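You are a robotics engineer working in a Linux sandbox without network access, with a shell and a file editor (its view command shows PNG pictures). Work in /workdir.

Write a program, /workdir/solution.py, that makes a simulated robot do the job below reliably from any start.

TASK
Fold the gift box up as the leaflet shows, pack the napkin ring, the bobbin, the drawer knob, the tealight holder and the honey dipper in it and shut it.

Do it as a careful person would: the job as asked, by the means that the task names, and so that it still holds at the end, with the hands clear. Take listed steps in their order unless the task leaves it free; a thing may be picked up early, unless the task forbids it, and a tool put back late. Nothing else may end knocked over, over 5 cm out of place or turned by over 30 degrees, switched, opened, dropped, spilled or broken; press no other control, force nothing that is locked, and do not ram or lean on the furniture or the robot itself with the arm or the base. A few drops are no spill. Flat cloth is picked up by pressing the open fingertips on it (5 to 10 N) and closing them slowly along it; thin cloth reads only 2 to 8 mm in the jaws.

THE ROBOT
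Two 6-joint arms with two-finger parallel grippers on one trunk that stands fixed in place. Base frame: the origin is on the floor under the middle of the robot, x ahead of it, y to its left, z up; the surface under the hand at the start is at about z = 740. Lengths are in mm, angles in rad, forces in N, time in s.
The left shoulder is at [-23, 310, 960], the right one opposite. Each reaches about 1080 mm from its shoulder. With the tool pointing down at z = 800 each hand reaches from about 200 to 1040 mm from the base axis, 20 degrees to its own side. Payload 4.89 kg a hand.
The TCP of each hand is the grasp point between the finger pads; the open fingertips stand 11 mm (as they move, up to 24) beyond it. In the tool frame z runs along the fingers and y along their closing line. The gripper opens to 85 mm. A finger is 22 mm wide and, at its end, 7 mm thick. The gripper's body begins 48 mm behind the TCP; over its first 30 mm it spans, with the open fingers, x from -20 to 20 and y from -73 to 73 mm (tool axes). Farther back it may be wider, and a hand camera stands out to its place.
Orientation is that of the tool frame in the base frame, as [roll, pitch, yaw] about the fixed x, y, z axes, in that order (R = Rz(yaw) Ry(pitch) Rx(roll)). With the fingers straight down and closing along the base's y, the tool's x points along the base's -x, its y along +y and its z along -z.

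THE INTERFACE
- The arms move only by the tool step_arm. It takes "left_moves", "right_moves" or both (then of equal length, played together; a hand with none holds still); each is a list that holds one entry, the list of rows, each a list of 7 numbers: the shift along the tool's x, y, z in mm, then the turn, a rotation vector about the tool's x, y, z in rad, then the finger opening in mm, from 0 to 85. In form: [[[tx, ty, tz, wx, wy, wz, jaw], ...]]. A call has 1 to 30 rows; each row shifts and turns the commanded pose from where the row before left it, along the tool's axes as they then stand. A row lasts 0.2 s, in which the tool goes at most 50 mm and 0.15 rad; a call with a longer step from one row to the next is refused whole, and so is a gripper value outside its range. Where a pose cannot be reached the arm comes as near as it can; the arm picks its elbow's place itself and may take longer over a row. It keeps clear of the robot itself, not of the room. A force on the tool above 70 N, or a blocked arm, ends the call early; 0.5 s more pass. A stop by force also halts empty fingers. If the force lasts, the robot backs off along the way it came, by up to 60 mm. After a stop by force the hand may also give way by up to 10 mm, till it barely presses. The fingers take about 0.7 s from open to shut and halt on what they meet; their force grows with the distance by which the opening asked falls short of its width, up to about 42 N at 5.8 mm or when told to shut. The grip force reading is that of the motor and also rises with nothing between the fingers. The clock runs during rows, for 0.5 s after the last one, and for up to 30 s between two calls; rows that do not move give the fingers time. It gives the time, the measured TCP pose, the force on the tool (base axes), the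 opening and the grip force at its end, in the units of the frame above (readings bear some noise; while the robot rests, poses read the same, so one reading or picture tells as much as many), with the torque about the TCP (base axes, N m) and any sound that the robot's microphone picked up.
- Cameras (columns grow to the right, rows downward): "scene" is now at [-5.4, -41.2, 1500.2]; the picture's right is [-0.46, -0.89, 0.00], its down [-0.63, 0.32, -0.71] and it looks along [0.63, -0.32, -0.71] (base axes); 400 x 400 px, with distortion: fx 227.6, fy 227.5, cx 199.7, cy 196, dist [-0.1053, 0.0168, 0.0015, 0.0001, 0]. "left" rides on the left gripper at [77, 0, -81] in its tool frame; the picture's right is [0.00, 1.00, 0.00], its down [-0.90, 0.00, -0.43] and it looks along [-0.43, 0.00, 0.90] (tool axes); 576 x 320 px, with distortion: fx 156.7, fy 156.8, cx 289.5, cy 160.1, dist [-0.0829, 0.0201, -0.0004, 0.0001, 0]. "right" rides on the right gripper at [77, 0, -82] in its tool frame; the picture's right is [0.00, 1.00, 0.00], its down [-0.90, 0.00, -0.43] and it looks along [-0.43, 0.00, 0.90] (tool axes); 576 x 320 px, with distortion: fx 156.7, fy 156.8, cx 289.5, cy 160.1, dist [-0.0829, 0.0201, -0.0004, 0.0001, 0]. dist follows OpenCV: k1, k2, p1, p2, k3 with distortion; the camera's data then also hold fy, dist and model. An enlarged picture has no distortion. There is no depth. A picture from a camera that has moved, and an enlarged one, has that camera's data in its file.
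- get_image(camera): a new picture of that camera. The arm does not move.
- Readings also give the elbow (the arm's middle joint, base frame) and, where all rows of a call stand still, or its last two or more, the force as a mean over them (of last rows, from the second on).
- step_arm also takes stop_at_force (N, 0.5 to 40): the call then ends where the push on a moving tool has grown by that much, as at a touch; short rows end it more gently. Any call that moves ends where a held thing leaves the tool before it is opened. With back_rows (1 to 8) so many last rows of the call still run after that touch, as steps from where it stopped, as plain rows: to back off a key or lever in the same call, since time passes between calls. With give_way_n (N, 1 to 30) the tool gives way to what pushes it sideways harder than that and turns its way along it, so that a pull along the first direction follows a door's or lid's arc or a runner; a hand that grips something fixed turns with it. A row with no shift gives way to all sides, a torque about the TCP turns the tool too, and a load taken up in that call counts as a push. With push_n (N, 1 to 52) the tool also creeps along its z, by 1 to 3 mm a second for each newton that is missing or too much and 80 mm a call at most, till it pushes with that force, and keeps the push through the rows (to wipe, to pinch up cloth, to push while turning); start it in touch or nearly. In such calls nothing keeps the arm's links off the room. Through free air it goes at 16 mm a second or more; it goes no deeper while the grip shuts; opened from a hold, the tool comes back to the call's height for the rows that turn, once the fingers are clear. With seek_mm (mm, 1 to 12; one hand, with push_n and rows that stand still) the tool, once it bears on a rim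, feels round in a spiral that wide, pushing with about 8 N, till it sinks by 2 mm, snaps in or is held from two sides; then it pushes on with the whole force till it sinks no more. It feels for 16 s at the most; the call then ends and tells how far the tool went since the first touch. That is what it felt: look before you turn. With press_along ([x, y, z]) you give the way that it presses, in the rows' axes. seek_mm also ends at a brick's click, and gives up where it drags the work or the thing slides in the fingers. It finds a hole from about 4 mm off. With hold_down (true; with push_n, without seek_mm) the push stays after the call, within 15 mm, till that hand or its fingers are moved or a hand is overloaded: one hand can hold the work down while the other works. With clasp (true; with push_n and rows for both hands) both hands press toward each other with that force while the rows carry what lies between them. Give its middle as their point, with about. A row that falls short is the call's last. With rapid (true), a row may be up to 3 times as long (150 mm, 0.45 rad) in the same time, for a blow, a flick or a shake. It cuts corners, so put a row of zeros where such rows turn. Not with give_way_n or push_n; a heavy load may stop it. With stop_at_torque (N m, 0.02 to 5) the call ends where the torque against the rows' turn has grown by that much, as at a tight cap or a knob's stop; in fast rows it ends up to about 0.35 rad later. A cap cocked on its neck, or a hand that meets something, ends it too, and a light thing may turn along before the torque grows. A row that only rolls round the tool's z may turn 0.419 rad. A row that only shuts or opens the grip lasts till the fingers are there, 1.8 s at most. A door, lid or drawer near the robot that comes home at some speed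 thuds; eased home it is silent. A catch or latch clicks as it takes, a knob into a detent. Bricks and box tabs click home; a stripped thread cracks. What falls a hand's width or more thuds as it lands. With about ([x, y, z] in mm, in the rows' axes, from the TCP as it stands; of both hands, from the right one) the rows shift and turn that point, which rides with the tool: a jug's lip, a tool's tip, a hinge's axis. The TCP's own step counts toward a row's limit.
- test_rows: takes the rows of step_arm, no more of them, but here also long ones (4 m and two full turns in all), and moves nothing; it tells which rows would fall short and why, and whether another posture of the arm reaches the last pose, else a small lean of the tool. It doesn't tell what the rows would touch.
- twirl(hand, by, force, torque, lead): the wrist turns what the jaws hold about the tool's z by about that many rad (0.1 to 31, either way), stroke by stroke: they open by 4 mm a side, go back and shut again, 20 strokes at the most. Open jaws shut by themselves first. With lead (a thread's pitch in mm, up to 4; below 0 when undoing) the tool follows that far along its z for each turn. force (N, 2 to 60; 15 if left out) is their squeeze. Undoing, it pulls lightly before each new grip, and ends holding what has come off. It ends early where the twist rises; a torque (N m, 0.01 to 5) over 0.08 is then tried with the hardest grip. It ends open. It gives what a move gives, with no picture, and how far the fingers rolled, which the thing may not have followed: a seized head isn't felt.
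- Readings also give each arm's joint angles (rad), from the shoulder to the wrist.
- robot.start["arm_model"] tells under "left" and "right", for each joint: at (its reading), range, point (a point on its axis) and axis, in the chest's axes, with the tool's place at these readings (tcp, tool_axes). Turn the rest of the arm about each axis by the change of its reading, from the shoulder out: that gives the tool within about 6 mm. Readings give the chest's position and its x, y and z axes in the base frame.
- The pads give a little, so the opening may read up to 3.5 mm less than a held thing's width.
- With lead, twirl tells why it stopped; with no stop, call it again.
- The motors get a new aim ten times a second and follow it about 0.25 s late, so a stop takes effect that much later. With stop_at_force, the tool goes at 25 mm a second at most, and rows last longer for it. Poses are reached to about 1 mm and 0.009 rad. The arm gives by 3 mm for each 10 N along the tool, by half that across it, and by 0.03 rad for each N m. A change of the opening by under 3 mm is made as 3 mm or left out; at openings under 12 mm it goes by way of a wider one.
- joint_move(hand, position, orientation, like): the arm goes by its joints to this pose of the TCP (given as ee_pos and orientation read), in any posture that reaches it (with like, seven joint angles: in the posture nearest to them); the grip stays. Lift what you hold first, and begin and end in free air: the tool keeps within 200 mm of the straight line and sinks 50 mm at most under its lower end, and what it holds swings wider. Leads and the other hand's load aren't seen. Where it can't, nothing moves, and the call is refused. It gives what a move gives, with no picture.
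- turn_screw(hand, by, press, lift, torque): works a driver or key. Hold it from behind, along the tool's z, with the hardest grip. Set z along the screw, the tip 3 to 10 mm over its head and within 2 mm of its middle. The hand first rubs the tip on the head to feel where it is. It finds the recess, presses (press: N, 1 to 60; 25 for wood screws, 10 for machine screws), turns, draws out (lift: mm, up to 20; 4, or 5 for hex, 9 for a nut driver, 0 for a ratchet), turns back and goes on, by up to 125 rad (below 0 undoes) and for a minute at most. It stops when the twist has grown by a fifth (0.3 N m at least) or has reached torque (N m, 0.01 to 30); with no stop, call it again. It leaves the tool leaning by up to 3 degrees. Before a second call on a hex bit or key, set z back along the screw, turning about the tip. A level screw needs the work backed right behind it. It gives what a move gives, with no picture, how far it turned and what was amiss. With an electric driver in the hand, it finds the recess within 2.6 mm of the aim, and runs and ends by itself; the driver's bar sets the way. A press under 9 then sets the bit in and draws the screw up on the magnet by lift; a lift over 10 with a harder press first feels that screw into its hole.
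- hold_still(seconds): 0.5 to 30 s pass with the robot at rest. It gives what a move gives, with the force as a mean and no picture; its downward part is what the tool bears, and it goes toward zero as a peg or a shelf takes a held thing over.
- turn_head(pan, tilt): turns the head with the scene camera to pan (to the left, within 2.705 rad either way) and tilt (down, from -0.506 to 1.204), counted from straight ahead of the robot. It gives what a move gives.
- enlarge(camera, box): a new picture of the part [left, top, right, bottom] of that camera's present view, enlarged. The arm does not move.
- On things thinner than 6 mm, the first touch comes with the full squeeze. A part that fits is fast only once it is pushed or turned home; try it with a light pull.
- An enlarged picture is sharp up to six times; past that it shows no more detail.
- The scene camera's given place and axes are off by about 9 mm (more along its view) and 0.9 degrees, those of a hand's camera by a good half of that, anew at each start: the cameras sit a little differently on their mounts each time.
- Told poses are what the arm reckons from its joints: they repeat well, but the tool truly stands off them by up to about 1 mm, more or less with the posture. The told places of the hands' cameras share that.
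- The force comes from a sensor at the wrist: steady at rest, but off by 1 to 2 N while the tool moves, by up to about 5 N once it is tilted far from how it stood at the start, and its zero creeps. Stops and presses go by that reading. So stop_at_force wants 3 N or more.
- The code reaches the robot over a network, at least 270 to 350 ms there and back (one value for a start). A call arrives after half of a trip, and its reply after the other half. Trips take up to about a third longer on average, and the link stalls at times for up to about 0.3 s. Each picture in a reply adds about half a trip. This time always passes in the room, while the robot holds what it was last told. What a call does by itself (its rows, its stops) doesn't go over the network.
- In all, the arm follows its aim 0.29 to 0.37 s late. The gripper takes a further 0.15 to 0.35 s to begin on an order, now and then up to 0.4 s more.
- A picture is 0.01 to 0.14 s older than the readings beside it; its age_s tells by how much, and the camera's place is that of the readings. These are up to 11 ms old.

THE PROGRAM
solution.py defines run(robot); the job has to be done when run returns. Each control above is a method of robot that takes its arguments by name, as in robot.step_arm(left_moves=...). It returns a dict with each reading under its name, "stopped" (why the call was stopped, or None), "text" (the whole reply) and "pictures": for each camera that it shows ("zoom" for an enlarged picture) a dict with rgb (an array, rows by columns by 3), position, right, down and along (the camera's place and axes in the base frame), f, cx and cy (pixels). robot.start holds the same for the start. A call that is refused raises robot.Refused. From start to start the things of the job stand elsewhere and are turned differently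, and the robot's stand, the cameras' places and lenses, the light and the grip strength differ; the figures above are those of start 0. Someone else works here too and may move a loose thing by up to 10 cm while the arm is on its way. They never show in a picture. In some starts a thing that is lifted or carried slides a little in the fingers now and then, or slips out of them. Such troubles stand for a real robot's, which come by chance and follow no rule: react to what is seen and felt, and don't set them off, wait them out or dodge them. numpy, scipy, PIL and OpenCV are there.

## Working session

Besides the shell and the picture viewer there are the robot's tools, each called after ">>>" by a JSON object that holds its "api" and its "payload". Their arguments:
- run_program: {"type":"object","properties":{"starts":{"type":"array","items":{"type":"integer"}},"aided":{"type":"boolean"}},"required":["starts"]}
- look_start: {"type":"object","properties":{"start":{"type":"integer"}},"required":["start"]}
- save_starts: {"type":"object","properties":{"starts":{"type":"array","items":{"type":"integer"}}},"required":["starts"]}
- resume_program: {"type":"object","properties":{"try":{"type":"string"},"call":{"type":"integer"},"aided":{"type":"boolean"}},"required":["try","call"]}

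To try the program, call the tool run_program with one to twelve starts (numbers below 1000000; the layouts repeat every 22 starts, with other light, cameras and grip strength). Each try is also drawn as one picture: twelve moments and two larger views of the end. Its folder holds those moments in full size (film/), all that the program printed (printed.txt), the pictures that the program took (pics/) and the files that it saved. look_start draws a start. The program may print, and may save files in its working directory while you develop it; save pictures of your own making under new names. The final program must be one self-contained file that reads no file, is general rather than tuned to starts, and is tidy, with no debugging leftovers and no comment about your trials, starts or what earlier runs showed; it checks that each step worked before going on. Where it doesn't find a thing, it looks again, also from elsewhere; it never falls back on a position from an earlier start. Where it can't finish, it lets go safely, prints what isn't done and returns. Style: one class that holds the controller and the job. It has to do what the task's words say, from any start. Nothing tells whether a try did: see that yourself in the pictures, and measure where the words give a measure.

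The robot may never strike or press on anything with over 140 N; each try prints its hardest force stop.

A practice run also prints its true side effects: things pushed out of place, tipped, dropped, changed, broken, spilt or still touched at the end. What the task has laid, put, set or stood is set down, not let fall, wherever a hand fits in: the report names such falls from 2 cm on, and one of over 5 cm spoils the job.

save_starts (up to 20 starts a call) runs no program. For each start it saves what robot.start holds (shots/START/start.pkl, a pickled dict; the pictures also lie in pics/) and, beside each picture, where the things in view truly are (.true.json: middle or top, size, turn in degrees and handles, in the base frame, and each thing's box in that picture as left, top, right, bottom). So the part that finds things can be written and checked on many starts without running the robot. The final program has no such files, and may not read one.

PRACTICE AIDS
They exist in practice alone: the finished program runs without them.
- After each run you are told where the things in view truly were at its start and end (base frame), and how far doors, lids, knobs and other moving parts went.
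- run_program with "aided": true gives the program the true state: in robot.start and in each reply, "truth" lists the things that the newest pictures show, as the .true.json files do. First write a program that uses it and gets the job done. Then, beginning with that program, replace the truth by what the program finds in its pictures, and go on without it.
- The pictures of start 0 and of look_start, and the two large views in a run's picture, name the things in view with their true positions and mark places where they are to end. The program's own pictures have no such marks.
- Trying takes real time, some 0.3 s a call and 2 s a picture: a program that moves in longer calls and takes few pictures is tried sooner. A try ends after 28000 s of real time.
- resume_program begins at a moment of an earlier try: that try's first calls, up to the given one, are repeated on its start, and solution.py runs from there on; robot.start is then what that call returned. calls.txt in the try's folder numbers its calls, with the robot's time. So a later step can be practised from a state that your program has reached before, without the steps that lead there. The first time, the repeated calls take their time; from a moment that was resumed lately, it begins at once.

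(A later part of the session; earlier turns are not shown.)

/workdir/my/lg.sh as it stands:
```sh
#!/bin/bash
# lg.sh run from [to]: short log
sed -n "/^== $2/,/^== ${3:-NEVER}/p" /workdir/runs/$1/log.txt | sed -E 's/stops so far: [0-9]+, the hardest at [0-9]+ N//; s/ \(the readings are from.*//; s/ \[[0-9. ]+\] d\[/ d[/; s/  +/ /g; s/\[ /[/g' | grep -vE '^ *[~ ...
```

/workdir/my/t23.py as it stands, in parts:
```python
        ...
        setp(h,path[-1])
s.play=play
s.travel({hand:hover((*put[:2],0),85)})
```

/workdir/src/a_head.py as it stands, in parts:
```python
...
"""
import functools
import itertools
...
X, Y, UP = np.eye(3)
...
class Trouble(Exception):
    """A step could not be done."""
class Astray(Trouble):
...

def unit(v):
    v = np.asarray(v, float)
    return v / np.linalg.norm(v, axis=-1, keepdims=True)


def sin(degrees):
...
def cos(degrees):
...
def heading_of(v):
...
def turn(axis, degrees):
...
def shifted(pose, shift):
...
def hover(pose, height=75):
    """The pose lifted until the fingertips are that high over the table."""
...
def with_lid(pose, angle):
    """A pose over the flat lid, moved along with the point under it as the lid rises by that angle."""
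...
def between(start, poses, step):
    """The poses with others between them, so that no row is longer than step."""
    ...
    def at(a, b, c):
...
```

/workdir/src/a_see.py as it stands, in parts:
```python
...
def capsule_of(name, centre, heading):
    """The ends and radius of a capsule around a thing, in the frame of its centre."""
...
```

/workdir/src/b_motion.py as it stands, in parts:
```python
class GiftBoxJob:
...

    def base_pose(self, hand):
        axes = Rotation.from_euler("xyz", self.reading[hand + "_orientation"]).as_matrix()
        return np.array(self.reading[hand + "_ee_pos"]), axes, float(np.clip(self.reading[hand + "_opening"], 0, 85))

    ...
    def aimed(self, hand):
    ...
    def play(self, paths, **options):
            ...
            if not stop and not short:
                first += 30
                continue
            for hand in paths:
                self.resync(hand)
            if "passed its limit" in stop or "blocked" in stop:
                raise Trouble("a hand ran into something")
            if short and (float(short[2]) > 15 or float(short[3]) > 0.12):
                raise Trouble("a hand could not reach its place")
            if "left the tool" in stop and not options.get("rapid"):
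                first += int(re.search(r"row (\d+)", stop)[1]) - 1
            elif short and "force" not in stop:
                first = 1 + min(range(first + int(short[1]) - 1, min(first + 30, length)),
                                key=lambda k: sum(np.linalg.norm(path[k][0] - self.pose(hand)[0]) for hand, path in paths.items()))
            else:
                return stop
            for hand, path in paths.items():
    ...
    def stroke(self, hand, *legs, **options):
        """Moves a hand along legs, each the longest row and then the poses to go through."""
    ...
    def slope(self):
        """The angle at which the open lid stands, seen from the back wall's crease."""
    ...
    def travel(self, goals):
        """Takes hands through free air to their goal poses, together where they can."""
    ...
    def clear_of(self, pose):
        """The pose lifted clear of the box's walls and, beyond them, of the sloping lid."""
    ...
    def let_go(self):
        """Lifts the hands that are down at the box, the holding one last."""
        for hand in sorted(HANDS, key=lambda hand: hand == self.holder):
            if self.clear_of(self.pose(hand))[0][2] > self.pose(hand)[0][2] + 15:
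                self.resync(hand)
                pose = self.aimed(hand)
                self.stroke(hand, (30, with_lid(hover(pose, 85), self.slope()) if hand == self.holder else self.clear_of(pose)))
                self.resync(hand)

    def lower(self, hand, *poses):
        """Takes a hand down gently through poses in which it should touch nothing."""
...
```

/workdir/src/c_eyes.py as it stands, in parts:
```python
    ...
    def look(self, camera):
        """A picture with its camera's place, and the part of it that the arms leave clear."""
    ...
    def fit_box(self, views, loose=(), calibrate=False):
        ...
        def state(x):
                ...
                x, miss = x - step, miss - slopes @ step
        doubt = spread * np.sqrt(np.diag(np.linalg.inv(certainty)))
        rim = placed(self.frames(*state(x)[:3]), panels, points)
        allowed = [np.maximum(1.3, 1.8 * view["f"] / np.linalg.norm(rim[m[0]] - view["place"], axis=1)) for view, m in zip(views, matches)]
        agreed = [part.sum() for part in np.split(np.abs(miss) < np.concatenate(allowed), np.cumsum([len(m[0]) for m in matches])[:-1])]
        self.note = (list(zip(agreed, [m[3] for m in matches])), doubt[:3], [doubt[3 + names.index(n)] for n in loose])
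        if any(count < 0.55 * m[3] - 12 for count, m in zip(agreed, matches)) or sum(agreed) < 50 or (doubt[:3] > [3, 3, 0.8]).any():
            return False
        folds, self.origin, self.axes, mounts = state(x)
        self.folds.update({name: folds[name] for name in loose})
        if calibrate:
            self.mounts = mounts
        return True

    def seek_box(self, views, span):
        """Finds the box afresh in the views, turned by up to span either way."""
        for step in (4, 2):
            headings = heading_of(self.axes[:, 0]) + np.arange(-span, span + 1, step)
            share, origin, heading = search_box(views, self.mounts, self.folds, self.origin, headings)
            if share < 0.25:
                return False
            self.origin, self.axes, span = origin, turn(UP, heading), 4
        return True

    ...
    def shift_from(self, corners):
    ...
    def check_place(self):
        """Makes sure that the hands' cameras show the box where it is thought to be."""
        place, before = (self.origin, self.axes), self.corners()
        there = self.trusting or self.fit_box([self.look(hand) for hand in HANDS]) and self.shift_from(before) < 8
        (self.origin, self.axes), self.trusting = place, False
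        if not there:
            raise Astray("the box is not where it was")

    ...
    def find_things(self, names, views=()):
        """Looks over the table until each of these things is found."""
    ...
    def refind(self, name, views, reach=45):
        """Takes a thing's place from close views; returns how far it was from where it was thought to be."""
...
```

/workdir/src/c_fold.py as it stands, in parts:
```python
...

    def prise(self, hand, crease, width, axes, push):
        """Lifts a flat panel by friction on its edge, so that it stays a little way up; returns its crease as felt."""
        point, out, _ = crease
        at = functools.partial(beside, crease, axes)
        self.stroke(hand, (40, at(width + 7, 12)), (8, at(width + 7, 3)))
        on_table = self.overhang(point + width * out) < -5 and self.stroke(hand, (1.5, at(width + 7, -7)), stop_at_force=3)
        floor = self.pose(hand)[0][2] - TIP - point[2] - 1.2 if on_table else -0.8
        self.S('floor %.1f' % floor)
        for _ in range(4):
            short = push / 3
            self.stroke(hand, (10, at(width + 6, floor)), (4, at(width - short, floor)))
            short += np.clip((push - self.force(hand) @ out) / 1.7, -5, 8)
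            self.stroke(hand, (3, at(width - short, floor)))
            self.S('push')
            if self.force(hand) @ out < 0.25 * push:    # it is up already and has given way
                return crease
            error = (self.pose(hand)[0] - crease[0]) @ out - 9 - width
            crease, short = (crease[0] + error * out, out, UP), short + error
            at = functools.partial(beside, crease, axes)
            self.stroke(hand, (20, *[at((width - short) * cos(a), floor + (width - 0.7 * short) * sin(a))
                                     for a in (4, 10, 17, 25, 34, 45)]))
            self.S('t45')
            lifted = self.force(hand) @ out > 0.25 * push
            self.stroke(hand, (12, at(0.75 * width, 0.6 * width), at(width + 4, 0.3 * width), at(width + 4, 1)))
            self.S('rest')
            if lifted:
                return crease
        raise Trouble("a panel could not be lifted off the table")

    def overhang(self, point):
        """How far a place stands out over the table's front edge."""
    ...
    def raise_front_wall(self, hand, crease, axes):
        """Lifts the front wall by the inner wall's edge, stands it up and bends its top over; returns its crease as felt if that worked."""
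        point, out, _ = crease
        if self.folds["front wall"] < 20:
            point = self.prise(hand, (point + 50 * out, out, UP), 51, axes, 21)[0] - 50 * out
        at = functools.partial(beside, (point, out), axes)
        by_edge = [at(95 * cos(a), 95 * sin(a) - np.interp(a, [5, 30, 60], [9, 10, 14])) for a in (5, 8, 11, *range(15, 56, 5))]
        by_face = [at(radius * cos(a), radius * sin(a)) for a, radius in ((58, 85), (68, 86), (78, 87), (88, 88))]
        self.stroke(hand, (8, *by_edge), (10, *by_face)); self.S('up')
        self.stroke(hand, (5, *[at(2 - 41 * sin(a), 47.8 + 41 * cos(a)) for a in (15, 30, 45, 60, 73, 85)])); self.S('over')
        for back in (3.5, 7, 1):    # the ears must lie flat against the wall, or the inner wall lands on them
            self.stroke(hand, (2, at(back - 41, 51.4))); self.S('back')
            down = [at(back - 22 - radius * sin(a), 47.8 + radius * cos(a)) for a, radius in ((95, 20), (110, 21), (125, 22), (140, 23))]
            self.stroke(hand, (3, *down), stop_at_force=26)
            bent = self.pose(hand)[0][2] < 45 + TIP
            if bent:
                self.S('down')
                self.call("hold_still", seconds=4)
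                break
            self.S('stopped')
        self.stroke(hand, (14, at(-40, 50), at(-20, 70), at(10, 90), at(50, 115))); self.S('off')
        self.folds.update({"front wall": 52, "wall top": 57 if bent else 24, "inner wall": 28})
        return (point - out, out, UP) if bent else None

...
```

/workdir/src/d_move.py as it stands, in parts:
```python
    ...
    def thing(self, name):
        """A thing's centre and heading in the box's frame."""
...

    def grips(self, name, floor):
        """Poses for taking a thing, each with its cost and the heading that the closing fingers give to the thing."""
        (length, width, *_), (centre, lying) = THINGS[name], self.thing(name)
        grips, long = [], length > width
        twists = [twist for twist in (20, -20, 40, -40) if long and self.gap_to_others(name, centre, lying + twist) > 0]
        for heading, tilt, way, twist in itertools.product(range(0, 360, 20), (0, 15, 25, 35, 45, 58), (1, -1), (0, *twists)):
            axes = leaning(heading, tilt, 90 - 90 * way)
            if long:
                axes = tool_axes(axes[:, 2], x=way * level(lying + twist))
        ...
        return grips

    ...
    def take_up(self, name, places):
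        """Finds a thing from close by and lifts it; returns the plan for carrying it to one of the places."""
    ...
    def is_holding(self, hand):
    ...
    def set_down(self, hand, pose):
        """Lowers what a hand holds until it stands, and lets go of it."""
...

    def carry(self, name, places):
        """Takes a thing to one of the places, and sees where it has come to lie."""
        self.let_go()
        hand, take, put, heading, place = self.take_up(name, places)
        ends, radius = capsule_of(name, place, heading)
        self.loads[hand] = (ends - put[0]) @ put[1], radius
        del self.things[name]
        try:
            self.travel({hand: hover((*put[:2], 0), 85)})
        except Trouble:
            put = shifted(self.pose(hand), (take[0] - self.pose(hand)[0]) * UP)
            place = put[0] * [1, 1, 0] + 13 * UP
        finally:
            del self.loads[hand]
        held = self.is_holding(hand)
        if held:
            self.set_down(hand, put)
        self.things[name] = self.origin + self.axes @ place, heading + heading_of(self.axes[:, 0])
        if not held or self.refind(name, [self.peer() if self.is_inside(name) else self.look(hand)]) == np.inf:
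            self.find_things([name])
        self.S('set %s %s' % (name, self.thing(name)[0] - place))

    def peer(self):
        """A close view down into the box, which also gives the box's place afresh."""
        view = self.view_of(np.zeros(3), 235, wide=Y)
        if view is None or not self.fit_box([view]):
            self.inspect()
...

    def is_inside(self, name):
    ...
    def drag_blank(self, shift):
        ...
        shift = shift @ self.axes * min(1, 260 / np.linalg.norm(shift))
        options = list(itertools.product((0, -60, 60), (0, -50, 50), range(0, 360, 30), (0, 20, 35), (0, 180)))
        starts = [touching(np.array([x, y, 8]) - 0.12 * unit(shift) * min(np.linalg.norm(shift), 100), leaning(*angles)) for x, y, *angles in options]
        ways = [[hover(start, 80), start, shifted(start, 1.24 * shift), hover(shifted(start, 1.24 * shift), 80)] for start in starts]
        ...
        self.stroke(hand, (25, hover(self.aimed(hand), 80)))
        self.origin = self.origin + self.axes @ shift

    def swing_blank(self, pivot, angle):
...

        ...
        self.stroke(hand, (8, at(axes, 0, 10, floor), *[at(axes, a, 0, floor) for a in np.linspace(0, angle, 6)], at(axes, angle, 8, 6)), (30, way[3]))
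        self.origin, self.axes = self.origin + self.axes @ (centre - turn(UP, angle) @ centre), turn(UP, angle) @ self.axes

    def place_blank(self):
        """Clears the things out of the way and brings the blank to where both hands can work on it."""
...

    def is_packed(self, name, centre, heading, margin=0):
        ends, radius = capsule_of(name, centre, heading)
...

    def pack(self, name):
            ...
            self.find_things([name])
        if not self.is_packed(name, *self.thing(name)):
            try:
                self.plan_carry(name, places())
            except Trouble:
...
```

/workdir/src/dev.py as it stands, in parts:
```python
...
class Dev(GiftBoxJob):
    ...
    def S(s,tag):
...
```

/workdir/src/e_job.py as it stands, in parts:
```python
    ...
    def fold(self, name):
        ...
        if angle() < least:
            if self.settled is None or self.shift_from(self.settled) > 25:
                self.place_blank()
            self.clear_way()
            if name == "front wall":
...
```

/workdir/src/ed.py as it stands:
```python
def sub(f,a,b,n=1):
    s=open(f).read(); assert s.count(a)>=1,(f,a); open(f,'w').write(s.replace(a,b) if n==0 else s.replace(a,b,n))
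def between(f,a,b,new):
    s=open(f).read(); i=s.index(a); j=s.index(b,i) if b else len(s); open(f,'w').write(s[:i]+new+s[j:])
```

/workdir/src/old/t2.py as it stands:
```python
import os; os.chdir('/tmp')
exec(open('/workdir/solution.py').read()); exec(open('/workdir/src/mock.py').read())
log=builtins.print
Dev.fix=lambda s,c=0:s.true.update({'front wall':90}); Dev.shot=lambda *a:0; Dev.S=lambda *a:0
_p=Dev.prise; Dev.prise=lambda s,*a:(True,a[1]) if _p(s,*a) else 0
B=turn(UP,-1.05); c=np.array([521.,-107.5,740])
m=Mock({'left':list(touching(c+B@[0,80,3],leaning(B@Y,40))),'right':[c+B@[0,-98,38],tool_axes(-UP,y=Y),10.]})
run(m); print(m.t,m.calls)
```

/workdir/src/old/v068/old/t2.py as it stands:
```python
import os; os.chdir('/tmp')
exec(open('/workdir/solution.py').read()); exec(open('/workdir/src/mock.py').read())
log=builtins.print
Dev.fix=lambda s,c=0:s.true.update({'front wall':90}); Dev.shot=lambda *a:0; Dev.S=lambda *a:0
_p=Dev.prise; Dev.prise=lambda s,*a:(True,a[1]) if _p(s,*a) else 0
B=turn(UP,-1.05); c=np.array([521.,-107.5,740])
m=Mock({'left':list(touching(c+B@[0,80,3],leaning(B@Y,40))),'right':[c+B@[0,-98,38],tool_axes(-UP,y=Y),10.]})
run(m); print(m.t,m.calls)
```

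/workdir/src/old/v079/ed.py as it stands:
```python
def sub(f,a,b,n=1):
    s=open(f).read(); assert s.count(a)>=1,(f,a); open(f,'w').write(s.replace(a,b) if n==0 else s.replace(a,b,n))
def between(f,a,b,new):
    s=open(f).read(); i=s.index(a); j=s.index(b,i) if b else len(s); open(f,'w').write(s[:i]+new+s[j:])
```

```bash
cd /workdir/my; cat t2.py | head -30; sed -i 's/^s.play=play/s.play=play; s.loads={hand:(local,r)}/' t23.py; python3 t23.py | cut -c1-200
```

```text
import sys,pickle,numpy as np,cv2
G={}
exec(''.join(open('/workdir/src/'+f).read() for f in ('a_head.py','a_see.py','b_motion.py','c_eyes.py','c_fold.py','d_move.py')),G)
globals().update(G)
np.set_printoptions(precision=1,suppress=True,linewidth=200)
def state(run,n):
    s=GiftBoxJob.__new__(GiftBoxJob); s.__dict__.update(pickle.load(open('/workdir/runs/%s/s%03d.pkl'%(run,n),'rb')))
    s.top=np.unpackbits(s.top)[:s.clutter.size].reshape(s.clutter.shape)>0; s.clutter=s.clutter.astype('f4'); s.S=lambda *a:None
    s.reading={}
    for h in HANDS: s.reading.update({h+'_ee_pos':s.aim[h][0],h+'_orientation':Rotation.from_matrix(s.aim[h][1]).as_euler('xyz'),h+'_opening':85})
    return s
def chart(s,zone=None,out='/workdir/my/a.png'):
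    im=np.dstack([s.top*90]*3).astype('u1'); im[s.clutter<0]=(0,0,120)
    if zone is not None: im[zone>0]=(60,110,60)
    im[footprint(s.folds,s.origin,s.axes)>0]=(80,140,190); im=cv2.resize(im,None,fx=2,fy=2)
    for n,p in s.things.items():
        e,r=capsule_of(n,*p); a,b=np.round(2*cell_of(e)).astype(int).tolist(); cv2.line(im,a,b,(255,255,255),int(r)); cv2.putText(im,n[:3],a,0,.5,(0,255,255))
    cv2.imwrite(out,im[:,100:900])
if __name__=='__main__':
    s=state('068_start3',18); s.things=pickle.load(open('/workdir/runs/068_start3/v040.pkl','rb'))['things']
    moves=s.blank_moves(); places=[(s.origin,s.axes)]+[p for m in moves for p in m[2]]; zone=np.max([footprint({},*p) for p in places],0)
    chart(s,zone); print(s.things)
    def carry(name,places):
        P=places(); print(name,len(P),[(s.origin+s.axes@p[0])[:2] for p in P[::6]]); print(s.plan_carry(name,P))
    s.carry=carry; w=s.workable
    def wk(h,ways,o=None):
        r=w(h,ways,o); print(h,len(ways),len(r)); return r
    s.workable=wk; s.clear_zone(zone)
left [ 177.6 -353.9   29.8] [ 0.6 -0.  -0.8] [-0.8  0.1 -0.6] put [ 7.9 60.9 32.8] [-0.6 -0.  -0.8] [ 0.8 -0.  -0.6]
left [ 183. -337.  119.] tilt 32 room 25 dipper [[147.0, -328.0, 104.0], [245.0, -345.0, 98.0]] [0.26, 1.22, 0.53, 2.05, 2.05, 0.73]
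left [ 189. -290.  137.] tilt 26 room 43 dipper [[156.0, -269.0, 130.0], [243.0, -311.0, 106.0]] [0.21, 1.1, 0.68, 1.98, 1.97, 0.36]
left [ 185. -239.  155.] tilt 19 room 65 dipper [[160.0, -208.0, 157.0], [226.0, -269.0, 113.0]] [0.16, 0.97, 0.82, 1.92, 1.88, -0.02]
left [ 172. -185.  173.] tilt 13 room 81 dipper [[158.0, -148.0, 182.0], [195.0, -219.0, 122.0]] [0.1, 0.85, 0.97, 1.85, 1.79, -0.39]
left [ 150. -129.  190.] tilt 8 room 83 dipper [[149.0, -91.0, 202.0], [152.0, -165.0, 135.0]] [0.05, 0.72, 1.12, 1.78, 1.7, -0.76]
left [ 137. -106.  197.] tilt 8 room 83 dipper [[143.0, -68.0, 209.0], [132.0, -141.0, 141.0]] [0.03, 0.67, 1.18, 1.75, 1.67, -0.91]
left [130. -89. 186.] tilt 8 room 83 dipper [[142.0, -53.0, 197.0], [116.0, -123.0, 131.0]] [0.0, 0.65, 1.23, 1.75, 1.63, -1.07]
left [110. -50. 162.] tilt 13 room 84 dipper [[133.0, -19.0, 169.0], [77.0, -80.0, 113.0]] [-0.05, 0.61, 1.36, 1.74, 1.54, -1.44]
left [ 84. -14. 142.] tilt 19 room 67 dipper [[116.0, 11.0, 141.0], [37.0, -37.0, 102.0]] [-0.1, 0.56, 1.48, 1.73, 1.45, -1.81]
left [ 55.  20. 126.] tilt 26 room 65 dipper [[91.0, 35.0, 118.0], [-3.0, 6.0, 97.0]] [-0.15, 0.52, 1.6, 1.72, 1.37, -2.18]
left [ 22.  50. 115.] tilt 32 room 76 dipper [[59.0, 53.0, 100.0], [-41.0, 45.0, 95.0]] [-0.21, 0.48, 1.73, 1.72, 1.28, -2.55]
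left [  8.  61. 111.] tilt 35 room 68 dipper [[44.0, 60.0, 94.0], [-56.0, 60.0, 94.0]] [-0.23, 0.46, 1.78, 1.71, 1.24, -2.71]
left [  8.  61. 111.] tilt 35 room 68 dipper [[44.0, 60.0, 94.0], [-56.0, 60.0, 94.0]] [-0.23, 0.46, 1.78, 1.71, 1.24, -2.71]
```

```bash
cd /workdir/my; (python3 dry.py "[(0,465,88,-135,0),(45,520,88,-234,0)]" & python3 dry.py "[(45,572,88,-234,0),(45,622,88,-234,0)]"; wait)
```

```text
(45, 572, 88, -234, 0) RS24/48 LS24/51 RF24/31 LF24/41 RB24/45 LB20/26 FW15/32 UP24/45 RW24/47 FL24/63 LW24/38 LO 0/99 UP223/29 SH 0/81 END 0/99 21s
(0, 465, 88, -135, 0) RS24/37 LS24/43 RF24/40 LF24/50 RB24/45 LB24/30 FW24/44 UP22/46 RW24/35 FL24/45 LW24/48 LO 0/99 UP224/30 SH 0/77 END 0/99 28s
(45, 622, 88, -234, 0) RS24/36 LS24/51 RF24/31 LF24/47 RB24/45 LB20/26 FW12/14 UP14/38 RW24/47 FL24/63 LW24/53 LO 0/99 UP223/29 SH 0/79 END 0/99 17s
(45, 520, 88, -234, 0) RS24/56 LS24/29 RF24/31 LF24/41 RB24/45 LB24/33 FW24/50 UP23/43 RW24/47 FL24/55 LW24/37 LO 0/99 UP223/29 SH 0/82 END 0/99 21s
```

```bash
cd /workdir/my; W=200 ./sum.sh 079_start29; W=200 ./sum.sh 079_start33; grep -n -B6 -m1 "robot's body" ../runs/079_start29/log.txt | cut -c1-260;  grep -n -B6 -m1 "robot's body" ../runs/079_start33/log.txt | cut -c1-260
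```

```text
## 079_start29
=back wall#153 PRINT Trying again: a hand could not reach its place.
    PRINT Trying again: a hand could not reach its place.
    PRINT Trying again: a hand could not reach its place.
    PRINT Trying again: a hand could not reach its place.
    PRINT Trying again: a hand could not reach its place.
    PRINT Trying again: a hand could not reach its place.
    PRINT Trying again: a hand could not reach its place.
    PRINT The hands stay where they are: a hand could not reach its place.
    PRINT Not done: back wall; right lid wing; lid flap; left lid wing; back wall; honey dipper; tealight holder; napkin ring; bobbin; drawer knob; shut
=end#172 final #173 464.8 L [-154. 220.2 62.9] F [ 2 -1 0] j0 hold24 d[ 0.1 -1.9] -0.3 LBE=82 RBE=81 LS=90 LFE=90 RS=90 FW=89 RFE=90 WT=88 IW=91 tab [7.4 0.9]
## 079_start33
=back wall#162 PRINT Trying again: a hand could not reach its place.
    PRINT Trying again: a hand could not reach its place.
    PRINT Trying again: a hand could not reach its place.
    PRINT Trying again: a hand could not reach its place.
    PRINT Trying again: a hand could not reach its place.
    PRINT Trying again: a hand could not reach its place.
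    PRINT Trying again: a hand could not reach its place.
    PRINT The hands stay where they are: a hand could not reach its place.
    PRINT Not done: back wall; right lid wing; lid flap; left lid wing; back wall; honey dipper; tealight holder; napkin ring; bobbin; drawer knob; shut
=end#192 final #193 514.3 L [-113. 224.8 66.2] F [ 0 0 -1] j85 hold24 d[ 4.5 -2.3] -2.3 RBE=81 RS=90 LFE=90 LS=90 LW=18 LBE=83 FW=89 WT=92 IW=88 RFE=90 tab [7.4 0.5]
103-TRAVELOFF right [-1.   2.5 -1.5] #152 430.6 L [ 46.9  -0.1 217.6] F [0 0 0] j85 d[ 1.6 -1. ] -0.6  tab [7.4 0.9]
104-   fit [153] ok [(359, 363)] [1.5 1.5 0.2] d[-0.2 -1.6] -0.3 FW 89(89)+-1.0 | LBE 89(82)
105-   fit [153] ok [(358, 362)] [1.5 1.5 0.2] d[-0.2 -1.6] -0.3 FW 89(89)+-1.0 | LBE 89(82)
106-== back wall  #153 t=431 cpu=22
107-plan left 23 spot [  0. -45.] az 260 tilt 25 room 24 cpu 1.9
108-ADRIFT left [ 1.5 -5.5  0.9] #153 435.6 L [-156.3  219.5   68.2] F [ 3 -1  0] j81 d[-0.2 -1.6] -0.3  tab [7.4 0.9]
109:   ! 435.6 left hand out of reach, approached as far as the arm can: row 7 (row 7: the arm would meet the robot's body; short by 6.0 mm and 0.035 rad)
107-ADRIFT left [ -2.3   0.2 -15.1] #159 450.7 L [-1.8 73.8 97. ] F [1 0 0] j0 R [ -0.2 -97.1 110.4] F [1 0 0] j0 d[ 2.5 -1.8] -0.3  tab [7.5 0.5]
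108-   fit [162] ok [(360, 364)] [1.5 1.5 0.2] d[ 0.2 -1. ] -0.0 FW 89(89)+-1.0 | LBE 88(83)
109-   fit [162] ok [(361, 365)] [1.5 1.5 0.2] d[ 0.2 -1. ] -0.0 FW 89(89)+-1.0 | LBE 88(83)
110-== back wall  #162 t=456 cpu=21
111-plan left 23 spot [  0. -45.] az 260 tilt 25 room 24 cpu 1.9
112-ADRIFT left [ 3.2 -7.1  0.3] #162 461.8 L [-154.6  217.9   67.6] F [-1 -1  0] j80 d[ 0.2 -1. ] -0.0  tab [7.5 0.5]
113:   ! 461.8 left hand out of reach, approached as far as the arm can: row 7 (row 7: the arm would meet the robot's body; short by 7.0 mm and 0.052 rad)
```

```bash
cd /workdir/src; python3 - <<'E'
from ed import *
sub('a_head.py','''def unit(v):''','''class OutOfReach(Trouble):
    """A hand fell short of its place."""


def unit(v):''')
sub('a_head.py','import functools','import contextlib\nimport functools')
sub('b_motion.py','raise Trouble("a hand could not reach its place")','raise OutOfReach("a hand could not reach its place")')
sub('b_motion.py','''                self.stroke(hand, (30, with_lid(hover(pose, 85), self.slope()) if hand == self.holder else self.clear_of(pose)))
''','''                with contextlib.suppress(OutOfReach):
                    self.stroke(hand, (30, with_lid(hover(pose, 85), self.slope()) if hand == self.holder else self.clear_of(pose)))
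''')
sub('b_motion.py','''    def base_pose(self, hand):''','''    def relocate(self, origin, axes):
        """Takes this as the box's place, and moves the things that lie in it along."""
        inside = {name: self.thing(name) for name in self.things if self.is_inside(name)}
        self.origin, self.axes = origin, axes
        for name, place in inside.items():
            self.note_thing(name, *place)

    def base_pose(self, hand):''')
sub('d_move.py','''    def grips(self, name, floor):''','''    def note_thing(self, name, centre, heading):
        self.things[name] = self.origin + self.axes @ centre, heading + heading_of(self.axes[:, 0])

    def grips(self, name, floor):''')
sub('c_eyes.py','''        folds, self.origin, self.axes, mounts = state(x)
''','''        folds, *place, mounts = state(x)
        self.relocate(*place)
''')
sub('c_eyes.py','''            self.origin, self.axes, span = origin, turn(UP, heading), 4
''','''            self.relocate(origin, turn(UP, heading))
            span = 4
''')
sub('c_eyes.py','''        (self.origin, self.axes), self.trusting = place, False
''','''        self.relocate(*place)
        self.trusting = False
''')
sub('d_move.py','''        self.origin = self.origin + self.axes @ shift
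''','''        self.relocate(self.origin + self.axes @ shift, self.axes)
''')
sub('d_move.py','''        self.origin, self.axes = self.origin + self.axes @ (centre - turn(UP, angle) @ centre), turn(UP, angle) @ self.axes
''','''        self.relocate(self.origin + self.axes @ (centre - turn(UP, angle) @ centre), turn(UP, angle) @ self.axes)
''')
between('d_move.py','''    def carry(self, name, places):''','''    def peer(self):''','''    def carry(self, name, places):
        """Takes a thing to one of the places, or back if that is not free after all, and sees where it has come to lie."""
        self.let_go()
        hand, take, put, heading, place = self.take_up(name, places)
        origin, (ends, radius) = self.thing(name), capsule_of(name, place, heading)
        self.loads[hand] = (ends - put[0]) @ put[1], radius
        del self.things[name]
        try:
            self.travel({hand: hover((*put[:2], 0), 85)})
            self.lower(hand, shifted((*put[:2], 0), 26 * UP))
        except Trouble:
            put, (place, heading) = take, origin
            self.stroke(hand, (25, hover(self.aimed(hand), 85)))
            self.travel({hand: hover((*put[:2], 0), 85)})
        finally:
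            del self.loads[hand]
        held = self.is_holding(hand)
        self.set_down(hand, put) if held else self.let_go()
        self.note_thing(name, place, heading)
        if not held or self.refind(name, [self.peer() if self.is_inside(name) else self.look(hand)]) == np.inf:
            self.find_things([name])
        self.S('set %s %s' % (name, self.thing(name)[0] - place))
        if put is take:
            raise Trouble(f"the place for the {name} was not free")

''')
sub('d_move.py','''        if not self.is_packed(name, *self.thing(name)):
            try:''','''        if not self.is_packed(name, *self.thing(name)):
            self.keep_in_place()
            try:''')
sub('d_move.py','''    def is_packed(self''','''    def keep_in_place(self):
        if self.settled is None or self.shift_from(self.settled) > 25:
            self.place_blank()

    def is_packed(self''')
sub('e_job.py','''            if self.settled is None or self.shift_from(self.settled) > 25:
                self.place_blank()
''','''            self.keep_in_place()
''')
sub('d_move.py','''        options = list(itertools.product((0, -60, 60), (0, -50, 50), range(0, 360, 30), (0, 20, 35), (0, 180)))
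''','''        options = [option for option in itertools.product((0, -60, 60), (0, -50, 50), range(0, 360, 30), (0, 20, 35), (0, 180))
                   if self.overhang(np.array([*option[:2], 0])) < -15]
''')
E
cd ../my; for r in 24 25 27 28 29 31 33 35 36 37; do echo "## $r"; X='TRAVELOFF|ADRIFT|fit |^ !|^held|^floor|^plan' ./lg.sh 079_start$r "front wall" | sed -n '2,/^on /p' | head -12 | sed -E 's/#[0-9]+ [0-9.]+ //; s/hold[0-9]+//; s/ j0 / /; s/d\[[^]]*\] [-0-9.]+//' | cut -c1-120 | tr '\n' '|' ; echo; done
```

```text
## 24
push  R [0.2 -213.2 24. ] F [2 -21 1]  |t45  R [0.2 -199.1 58.6] F [-2 -16 10]  WT=16 IW=30|rest  R [0.3 -218.7 26.1] F [1 0 0]  WT=2 IW=11|up  R [-0.2 -116.6 113.2] F [2 -2 0]  LFE=87 RS=83 FW=75 WT=11 IW=21 RFE=87|over  R [-0.3 -73.7 78.2] F [1 1 4]  LFE=97 FW=90 WT=59 IW=30 RFE=97|back  R [-0.3 -74.5 78.3] F [2 1 5]  |down  R [0.4 -76.4 62.2] F [0 6 12]  LFE=90 RS=90 WT=98 IW=50 RFE=90 tab [32. 7.5]|off  R [-0.4 -163.1 139.5] F [0 0 -1]  LS=90 LFE=87 FW=50 WT=56 IW=28|on  R [-0.1 -94.6 74.5] F [1 -2 2] j56  LFE=90 FW=88|
## 25
push  R [-0.1 -214.3 23.5] F [1 -23 1]  |t45  R [0.1 -200.1 58.5] F [-1 -17 11]  WT=14 IW=33|rest  R [-0.2 -219.8 26.3] F [0 0 0]  WT=1 IW=12|up  R [0.3 -118.4 112.8] F [1 -1 0]  LS=82 LFE=86 FW=74 WT=9 IW=24 RFE=86|over  R [0.4 -75.2 78. ] F [-3 1 5]  LS=84 LFE=96 FW=90 WT=56 IW=34 RFE=96|back  R [0.4 -75.9 77.9] F [-2 0 5]  |down  R [1.1 -77.7 59.8] F [1 7 10]  LS=90 LFE=90 WT=98 IW=54 RFE=90 tab [29.3 5.9]|off  R [-0.1 -164.8 139.8] F [0 1 -1]  LFE=87 FW=50 WT=56 IW=30|on  R [0.4 -96.3 74.4] F [0 -2 -1] j56  LFE=90 FW=88|
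## 27
push L [-0.8 -210.7 24.9] F [-1 -21 1]   |t45 L [-0.7 -196.7 59.3] F [-5 -14 7]   WT=17 IW=29|rest L [0. -216.3 26. ] F [0 -1 1]   WT=3 IW=10|up L [-0.1 -115. 112.5] F [0 -2 0]   LS=82 LFE=87 FW=76 RS=84 WT=11 IW=19 RFE=87|over L [0.3 -72.2 78.2] F [-1 0 6]   LS=84 LFE=97 FW=91 WT=61 IW=28 RFE=96|back L [0.3 -73.5 78.4] F [-1 1 6]   LFE=95 FW=89 WT=63 RFE=94|down L [1.2 -75.9 59.1] F [-1 8 10]   LS=90 LFE=90 RS=90 WT=98 IW=61 RFE=90 tab [24.5 3.7]|off L [-0.2 -161.5 139.3] F [0 1 0]   LFE=87 FW=50 WT=56 IW=33 RFE=87|on L [0.2 -93. 74. ] F [1 -2 1] j56   LFE=90 FW=88 RFE=90|
## 28
push  R [-0.5 -213.2 24.5] F [-1 -19 3]  |t45  R [-0.5 -199.3 59.4] F [-1 -16 10]  WT=15 IW=31|rest  R [-0.2 -219. 25.5] F [0 0 0]  WT=2 IW=12|up  R [-0.4 -117.3 112.9] F [0 -2 1]  LS=84 LFE=87 FW=76 WT=9 IW=20 RFE=87|over  R [0.1 -74.1 78.9] F [1 1 6]  LFE=96 FW=91 WT=59 IW=30 RFE=96|back  R [0.2 -75.6 78.9] F [0 1 7]  |down  R [0.6 -77. 59.9] F [0 7 8]  LS=90 LFE=90 WT=98 IW=58 RFE=90 tab [26.5 4.3]|off  R [-0.5 -164.1 139.4] F [0 0 0]  LFE=87 FW=50 RS=90 WT=56 IW=32|on  R [-0.2 -94.8 74.1] F [0 -4 2] j55  LFE=90 FW=89|
## 29
push  R [-0.4 -213.6 24.2] F [1 -22 0]  |t45  R [-0.2 -199.8 58.7] F [-3 -16 10]  WT=15 IW=31|rest  R [-0.3 -219.6 26.6] F [0 0 0]  WT=2 IW=12|up  R [0. -117.8 113. ] F [0 -2 1]  LFE=87 RS=83 FW=75 RFE=87 WT=10 IW=21|over  R [0.4 -74.5 78.5] F [1 0 4]  LFE=96 FW=90 RFE=96 WT=57 IW=32|back  R [0.2 -75.5 78.2] F [2 2 5]  RS=84|down  R [0.7 -77.5 61.4] F [0 7 11]  LFE=90 RS=90 FW=89 RFE=90 WT=98 IW=52 tab [30.9 7. ]|off  R [-0.4 -164.2 140.3] F [-1 0 0]  LS=90 FW=50 RFE=87 WT=56 IW=29|on  R [0.1 -95.1 74.9] F [-2 -2 0] j56  FW=89 RFE=90|
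## 31
push  R [1. -214. 23.9] F [-1 -21 2]  |t45  R [0.8 -200.5 58.5] F [-1 -16 9]  WT=15 IW=30|rest  R [0.3 -219.9 26.4] F [0 0 -1]  WT=2 IW=10|up  R [0.3 -118.7 113.5] F [1 -3 0]  LFE=87 RS=84 FW=74 WT=11 IW=22 RFE=87|over  R [0.4 -76.1 78.9] F [0 1 4]  LFE=95 FW=90 WT=59 IW=30 RFE=94|back  R [0.5 -76.6 78.8] F [0 0 3]  |down  R [0.9 -78.8 60.1] F [-1 7 10]  LFE=90 RS=90 WT=98 IW=57 RFE=90 tab [27.2 5. ]|off  R [0.5 -165.3 139.6] F [0 0 0]  LFE=87 FW=50 WT=56 IW=32|on  R [1. -96.7 74.2] F [2 -3 1] j55  LFE=90 FW=89|
## 33
push  R [-0.7 -213.5 24.8] F [0 -22 2]  |t45  R [-0.4 -200.5 58.9] F [0 -16 9]  WT=16 IW=29|rest  R [-0.1 -219.5 26.2] F [0 0 0]  WT=2 IW=10|up  R [-0.5 -118.2 113.5] F [1 -3 1]  LFE=86 LS=82 FW=75 WT=11 IW=20 RFE=87|over  R [-0.3 -75. 78.8] F [1 1 6]  LFE=97 LS=84 FW=91 WT=60 IW=29 RFE=97|back  R [-0.4 -75.8 78.8] F [2 1 6]  |down  R [0.4 -77.5 61.6] F [1 7 11]  LFE=90 LS=90 WT=98 IW=56 RFE=90 tab [28.3 5.1]|off  R [-0.3 -164.4 140.2] F [1 0 0]  LFE=87 FW=50 WT=56 IW=32|on  R [-0.3 -96.4 75. ] F [0 0 2] j56  LFE=90 FW=88|
## 35
push  R [0.2 -211.5 24.4] F [1 -22 2]  |t45  R [0.4 -196.6 57.8] F [-1 -14 9]  WT=14 IW=34|rest  R [0.4 -217.4 26.6] F [-1 0 0]  WT=1 IW=17|up  R [0.6 -115.1 113.1] F [-1 -2 1]  RS=82 FW=72 WT=9 IW=30 LFE=86 RFE=86|over  R [0.8 -74.2 80.8] F [-3 -3 9]  FW=91 WT=21 IW=69 LFE=96 RFE=97|back  R [0.8 -74.4 80.8] F [-3 -1 10]  |stopped  R [1.1 -75.7 76.6] F [-2 -1 8]  FW=89 WT=24 IW=88 LFE=90 RFE=90|back  R [1. -77.8 77.4] F [-1 0 9]  FW=86|stopped  R [1.5 -76.4 73.8] F [-1 0 7]  RS=84 IW=100|back  R [0.4 -73.3 75.2] F [1 -1 4]  WT=22 IW=92|down  R [0.6 -72.9 63.7] F [-3 9 19]  FW=89 WT=30 IW=113 tab [33. 17.2]|off  R [0.2 -163.6 137.2] F [-1 0 0]  RS=87 FW=50 WT=19 IW=68 LFE=85|
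## 36
push  R [0.2 -213.9 23.4] F [-2 -20 1]  |t45  R [0.3 -200.5 57.7] F [-1 -16 9]  WT=16 IW=29|rest  R [0.5 -219.6 26.2] F [0 -1 0]  WT=2 IW=10|up  R [0.3 -117.5 113.2] F [0 -3 1]  RS=83 FW=74 WT=11 IW=21 LFE=87 RFE=87|over  R [0.5 -74.9 77.9] F [0 0 5]  RS=85 FW=90 WT=60 IW=28 LFE=95 RFE=95|back  R [0.5 -75.5 77.4] F [2 0 5]  |down  R [1.1 -77.6 63.1] F [-1 5 14]  RS=90 FW=88 WT=98 IW=45 LFE=90 RFE=90 tab [35.7 10.5]|off  R [0.7 -164.3 139.4] F [0 0 0]  FW=50 WT=56 IW=26 RFE=87|on  R [0.3 -95.4 74.6] F [0 -2 2] j56  FW=88 RFE=90|
## 37
push  R [0.8 -213.2 24.2] F [0 -21 4]  |t45  R [0.6 -199.7 59. ] F [-1 -15 9]  IW=30 WT=16|rest  R [0.1 -218.4 26.6] F [0 0 1]  IW=11 WT=2|up  R [-0.6 -117.2 113.1] F [1 -2 1]  IW=19 WT=10 LFE=87 FW=76 RS=82 RFE=87|over  R [0.1 -74. 78.6] F [-2 0 5]  IW=29 WT=60 LFE=97 FW=91 RS=84 RFE=97|back  R [0.2 -75.1 78.2] F [1 1 5]  |down  R [0.4 -77.6 58.7] F [1 7 8]  IW=58 WT=98 LFE=90 FW=89 RFE=90 tab [26.6 4.4]|off  R [-0.2 -163.8 139.7] F [0 1 0]  IW=32 WT=56 LFE=87 FW=50 RS=90|on  R [0.7 -94.6 74.5] F [0 -3 -1] j55  LFE=90 FW=90|
```

```bash
cd /workdir/src; python3 - <<'E'
from ed import *
sub('c_fold.py','def prise(self, hand, crease, width, axes, push):','def prise(self, hand, crease, width, axes, push, top=45):')
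sub('c_fold.py','for a in (4, 10, 17, 25, 34, 45)]))','for a in (4, 10, 17, 25, 0.76 * top, top)]))')
sub('c_fold.py','51, axes, 21)[0]','51, axes, 21, 39)[0]')
sub('c_fold.py','''        self.stroke(hand, (5, *[at(2 - 41 * sin(a), 47.8 + 41 * cos(a)) for a in (15, 30, 45, 60, 73, 85)])); self.S('over')
''','''        # Pushed close to the wall's top, the card breaks at the lower of the two creases there.
        over = [at(2 - radius * sin(a), 47.8 + radius * cos(a)) for a, radius in ((0, 22), (15, 22), (30, 22), (45, 22), (60, 22), (70, 30), (78, 38), (85, 41))]
        self.stroke(hand, (5, *over[:1])); self.S('a0')
        self.stroke(hand, (5, *over[1:3])); self.S('a30')
        self.stroke(hand, (5, *over[3:5])); self.S('a60')
        self.stroke(hand, (5, *over[5:])); self.S('over')
''')
E
grep -h "== front wall" ../runs/079_start{35,25,36}/log.txt; ./go.sh x27.py '079_start35#154' x "front wall"
```

```text
== front wall  #154 t=403 cpu=21
== front wall  #191 t=511 cpu=23
== front wall  #212 t=571 cpu=25
== front wall  #233 t=632 cpu=27
== front wall  #254 t=690 cpu=28
== front wall  #275 t=749 cpu=30
== front wall  #296 t=810 cpu=32
== front wall  #143 t=381 cpu=20
== front wall  #147 t=390 cpu=19
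resume 079_start35 call 154 t 403
```

```bash
cd /workdir/src; ./go.sh x27.py '079_start35#154,079_start25#143,079_start36#147' x "front wall"
```

```text
resume 079_start35 call 154 t 403
resume 079_start25 call 143 t 381
resume 079_start36 call 147 t 390
```

>>> {"api": "resume_program", "payload": {"try": "079_start35", "call": 154, "aided": true}}

```text
start 35: the program ran to its end; ended at 510 s after 41 calls; force stops 0; side effects: none; picture: runs/080_start35/film.png
truly, at the start (base frame, mm): gift box middle [781.0, 449.0, 741.0], turned 50.0 degrees; napkin ring middle [1017.0, 197.0, 751.0], turned 178.0 degrees; gift box inside top [779.0, 450.0, 743.0], turned 50.0 degrees; bobbin middle [850.0, 183.0, 752.0], turned -176.0 degrees; drawer knob middle [933.0, 96.0, 752.0], turned -35.0 degrees; tealight holder middle [929.0, 225.0, 751.0], turned 41.0 degrees; honey dipper middle [732.0, 158.0, 751.0], turned -172.0 degrees; gift box lid middle [592.0, 607.0, 741.0], turned to 0.0 degrees (shut 90.0, open 0.0); gift box left lid wing middle [518.0, 524.0, 741.0], turned to 0.0 degrees (shut 90.0, open 0.0); gift box back wall middle [684.0, 530.0, 741.0], turned to -0.0 degrees (shut 90.0, open 0.0); gift box left back ear middle [607.0, 437.0, 741.0], turned to 0.0 degrees (shut 90.0, open 0.0); gift box right lid wing middle [660.0, 694.0, 741.0], turned to 0.0 degrees (shut 90.0, open 0.0); gift box lid flap middle [503.0, 681.0, 741.0], turned to 0.0 degrees (shut 90.0, open 0.0); gift box right back ear middle [762.0, 622.0, 741.0], turned to 0.0 degrees (shut 90.0, open 0.0); gift box left side middle [703.0, 356.0, 741.0], turned to 0.0 degrees (shut 90.0, open 0.0); gift box right side middle [858.0, 542.0, 741.0],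 turned to 0.0 degrees (shut 90.0, open 0.0)
truly, at the end (base frame, mm): gift box middle [612.0, 263.0, 742.0], turned 43.0 degrees; napkin ring middle [1017.0, 197.0, 751.0], turned 178.0 degrees; gift box inside top [611.0, 265.0, 743.0], turned 43.0 degrees; bobbin middle [870.0, 167.0, 752.0], turned -176.0 degrees; drawer knob middle [933.0, 96.0, 752.0], turned -35.0 degrees; tealight holder middle [929.0, 225.0, 751.0], turned 41.0 degrees; honey dipper middle [813.0, 58.0, 751.0], turned -172.0 degrees; gift box lid flap middle [366.0, 529.0, 742.0], turned to 0.0 degrees (shut 90.0, open 0.0); gift box lid middle [445.0, 444.0, 741.0], turned to -0.0 degrees (shut 90.0, open 0.0); gift box right lid wing middle [524.0, 522.0, 742.0], turned to 0.0 degrees (shut 90.0, open 0.0); gift box left lid wing middle [361.0, 371.0, 742.0], turned to 0.0 degrees (shut 90.0, open 0.0); gift box right back ear middle [594.0, 385.0, 765.0], turned to 81.6 degrees (shut 90.0, open 0.0)
truly, parts that move: gift box lid turns from 90 (shut) to 0 (open) degrees: 0 at the start, 0 to 0 on the way, -0 at the end; gift box left lid wing turns from 90 (shut) to 0 (open) degrees: 0 at the start, 0 to 0 on the way, 0 at the end; gift box back wall turns from 90 (shut) to 0 (open) degrees: -0 at the start, -0 to 0.1 on the way, -0 at the end; gift box left back ear turns from 90 (shut) to 0 (open) degrees: 0 at the start, -74.8 to 161.3 on the way, 86.9 at the end; gift box right lid wing turns from 90 (shut) to 0 (open) degrees: 0 at the start, 0 to 0 on the way, 0 at the end; gift box lid flap turns from 90 (shut) to 0 (open) degrees: 0 at the start, 0 to 0 on the way, 0 at the end; gift box right back ear turns from 90 (shut) to 0 (open) degrees: 0 at the start, -78.9 to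 158.4 on the way, 81.6 at the end; gift box left side turns from 90 (shut) to 0 (open) degrees: 0 at the start, 0 to 159.7 on the way, 91.6 at the end
The box is folded, packed and shut.
```

```bash
cd /workdir/my; X='TRAVELOFF|ADRIFT|^held|^floor|^plan' ./lg.sh 080_start35 "front wall"
```

```text
== front wall #154 t=404 cpu=1
 fit [156, 157] ok [(178, 198), (93, 119)] d[0.5 0.1] -0.2 | LBE 94(87)
push #163 426.0 hold42 R [0.3 -210.9 24.3] F [0 -23 2] j0 d[1.4 1.4] -0.3 
t45 #164 428.2 hold41 R [0.4 -200.7 54.5] F [-1 -19 9] j0 d[1.5 2. ] -0.2 WT=15 IW=23
rest #165 430.2 hold42 R [0.1 -216.9 26.6] F [0 0 0] j0 d[1.6 1.9] -0.2 WT=0 IW=8
up #166 436.0 hold41 R [0.7 -115.5 113.8] F [0 -3 2] j0 d[1.8 1.8] -0.3 RS=82 FW=66 WT=27 IW=20 LFE=84 RFE=85
a0 #167 437.8 hold42 R [0.8 -114.1 96.6] F [0 -3 3] j0 d[1.8 1.7] -0.4 FW=76 WT=22 IW=16 LFE=87 RFE=87
a30 #168 439.6 hold41 R [0.6 -103.3 93.4] F [0 -2 3] j0 d[2.2 1.9] -0.6 FW=88 WT=20 IW=14 LFE=89 RFE=89
a60 #169 441.4 hold41 R [0.6 -95.3 88.6] F [-1 -4 9] j0 d[2.2 1.9] -0.6 FW=91 WT=31 IW=19 LFE=97 RFE=97
over #170 443.6 hold41 R [1.2 -75.9 80.8] F [-2 -8 9] j0 d[2.2 2. ] -0.6 FW=93 WT=58 IW=22 LFE=112 RFE=114
back #171 444.8 hold41 R [1.5 -75.9 80.1] F [1 -5 8] j0 d[2.2 1.8] -0.6 
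stopped #172 447.3 hold45 R [1.1 -76.6 77.4] F [-1 -1 2] j0 d[2.2 1.9] -0.6 RS=92 FW=90 WT=74 IW=14 LFE=90 RFE=90
back #173 448.5 hold44 R [0.8 -76.9 77.4] F [0 0 3] j0 d[2.2 1.9] -0.6 IW=16
stopped #174 451.4 hold44 R [0.9 -77.4 72.8] F [-3 0 7] j0 d[2.2 1.9] -0.6 FW=89 WT=93
back #175 453.1 hold44 R [0.5 -72.1 74.9] F [0 -2 3] j0 d[2.3 1.7] -0.5 FW=90 WT=81 IW=14
down #176 455.7 hold44 R [1.2 -73. 57.1] F [0 5 8] j0 d[2.3 1.8] -0.5 WT=99 IW=55 tab [28. 4.2]
off #178 463.9 hold44 R [0.9 -162.5 137.1] F [0 0 0] j0 d[2.5 0.9] -0.7 LS=92 FW=52 WT=57 IW=30
on #179 471.0 hold44 R [0.8 -92.6 71.8] F [-1 -3 3] j55 d[2.6 0.9] -0.8 FW=90
rolled #180 474.8 hold40 R [0.8 -85.6 44.9] F [-3 -3 6] j32 d[2.8 1. ] -0.7 WT=98 IW=50 tab [32.8 7. ]
nipped #182 480.5 hold41 R [0.8 -94. 46.6] F [1 -8 10] j15 d[2.7 0.9] -0.7 WT=68 IW=112 tab [6.3 3.1]
rock -4 #183 482.9 hold40 R [0.9 -96.3 47.4] F [-2 -4 7] j10 d[2.8 1. ] -0.6 WT=60 IW=119 tab [6.3 3.9]
 ! 485.3 heard: click, click
rock -19 #184 485.3 hold40 R [1. -93.5 46.1] F [-1 -5 6] j16 d[2.8 1.1] -0.6 WT=80 IW=100 tab [6.3 1.7]
 ! 487.7 right hand out of reach, approached as far as the arm can: row 1 (row 1: the arm can't take that pose from this posture; short by 0.0 mm and 0.052 rad)
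open #187 490.3 hold40 R [-0.8 -94.7 42.9] F [0 0 0] j30 d[2.8 1. ] -0.7 WT=76 IW=103 tab [7.4 2.3]
pressed #188 495.5 hold41 R [-0.7 -93.7 73.9] F [-9 1 26] j0 d[2.8 0.9] -0.6 WT=94 IW=86 tab [6.3 0.1]
off #189 497.3 hold43 R [-0.9 -94.2 110.4] F [0 0 0] j0 d[2.8 0.9] -0.6 tab [7.5 0.3]
 fit [192] ok [(350, 355)] d[-0.2 1. ] -0.2 FW 89(89)+-1.0 | LBE 94(87) IW 90(86)
 fit [192] ok [(350, 355)] d[-0.2 1. ] -0.2 FW 89(89)+-1.0 | LBE 94(87) IW 90(86)
PRINT The box is folded, packed and shut.
== end #194 t=510 cpu=3
final #195 509.7 d[-0.4 0.7] -0.3 LBE=87 RBE=82 LS=92 RS=92 FW=89 WT=94 IW=86 LFE=90 RFE=90 tab [7.5 0.3]
```

```bash
cd /workdir/src; python3 - <<'E'
from ed import *
between('c_fold.py','''        # Pushed close to the wall's top''','''        for back in (3.5, 7, 1):''','''        near, far = ([at(2 - radius * sin(a), 47.8 + radius * cos(a)) for a in (0, 15, 30, 45, 60, 73, 85)] for radius in (21, 41))
        # Pushed close to the wall's top first, the card breaks at the lower of the two creases there.
        self.stroke(hand, (6, *near[:-1])); self.S('near')
        self.stroke(hand, (12, *near[-2::-1], far[0])); self.S('again')
        self.stroke(hand, (6, *far)); self.S('over')
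''')
sub('c_fold.py','51, axes, 21, 39)[0]','51, axes, 21, 46)[0]')
E
./go.sh x27.py '079_start35#154,079_start25#143,079_start36#147' x "front wall"
```

```text
resume 079_start35 call 154 t 403
resume 079_start25 call 143 t 381
resume 079_start36 call 147 t 390
```

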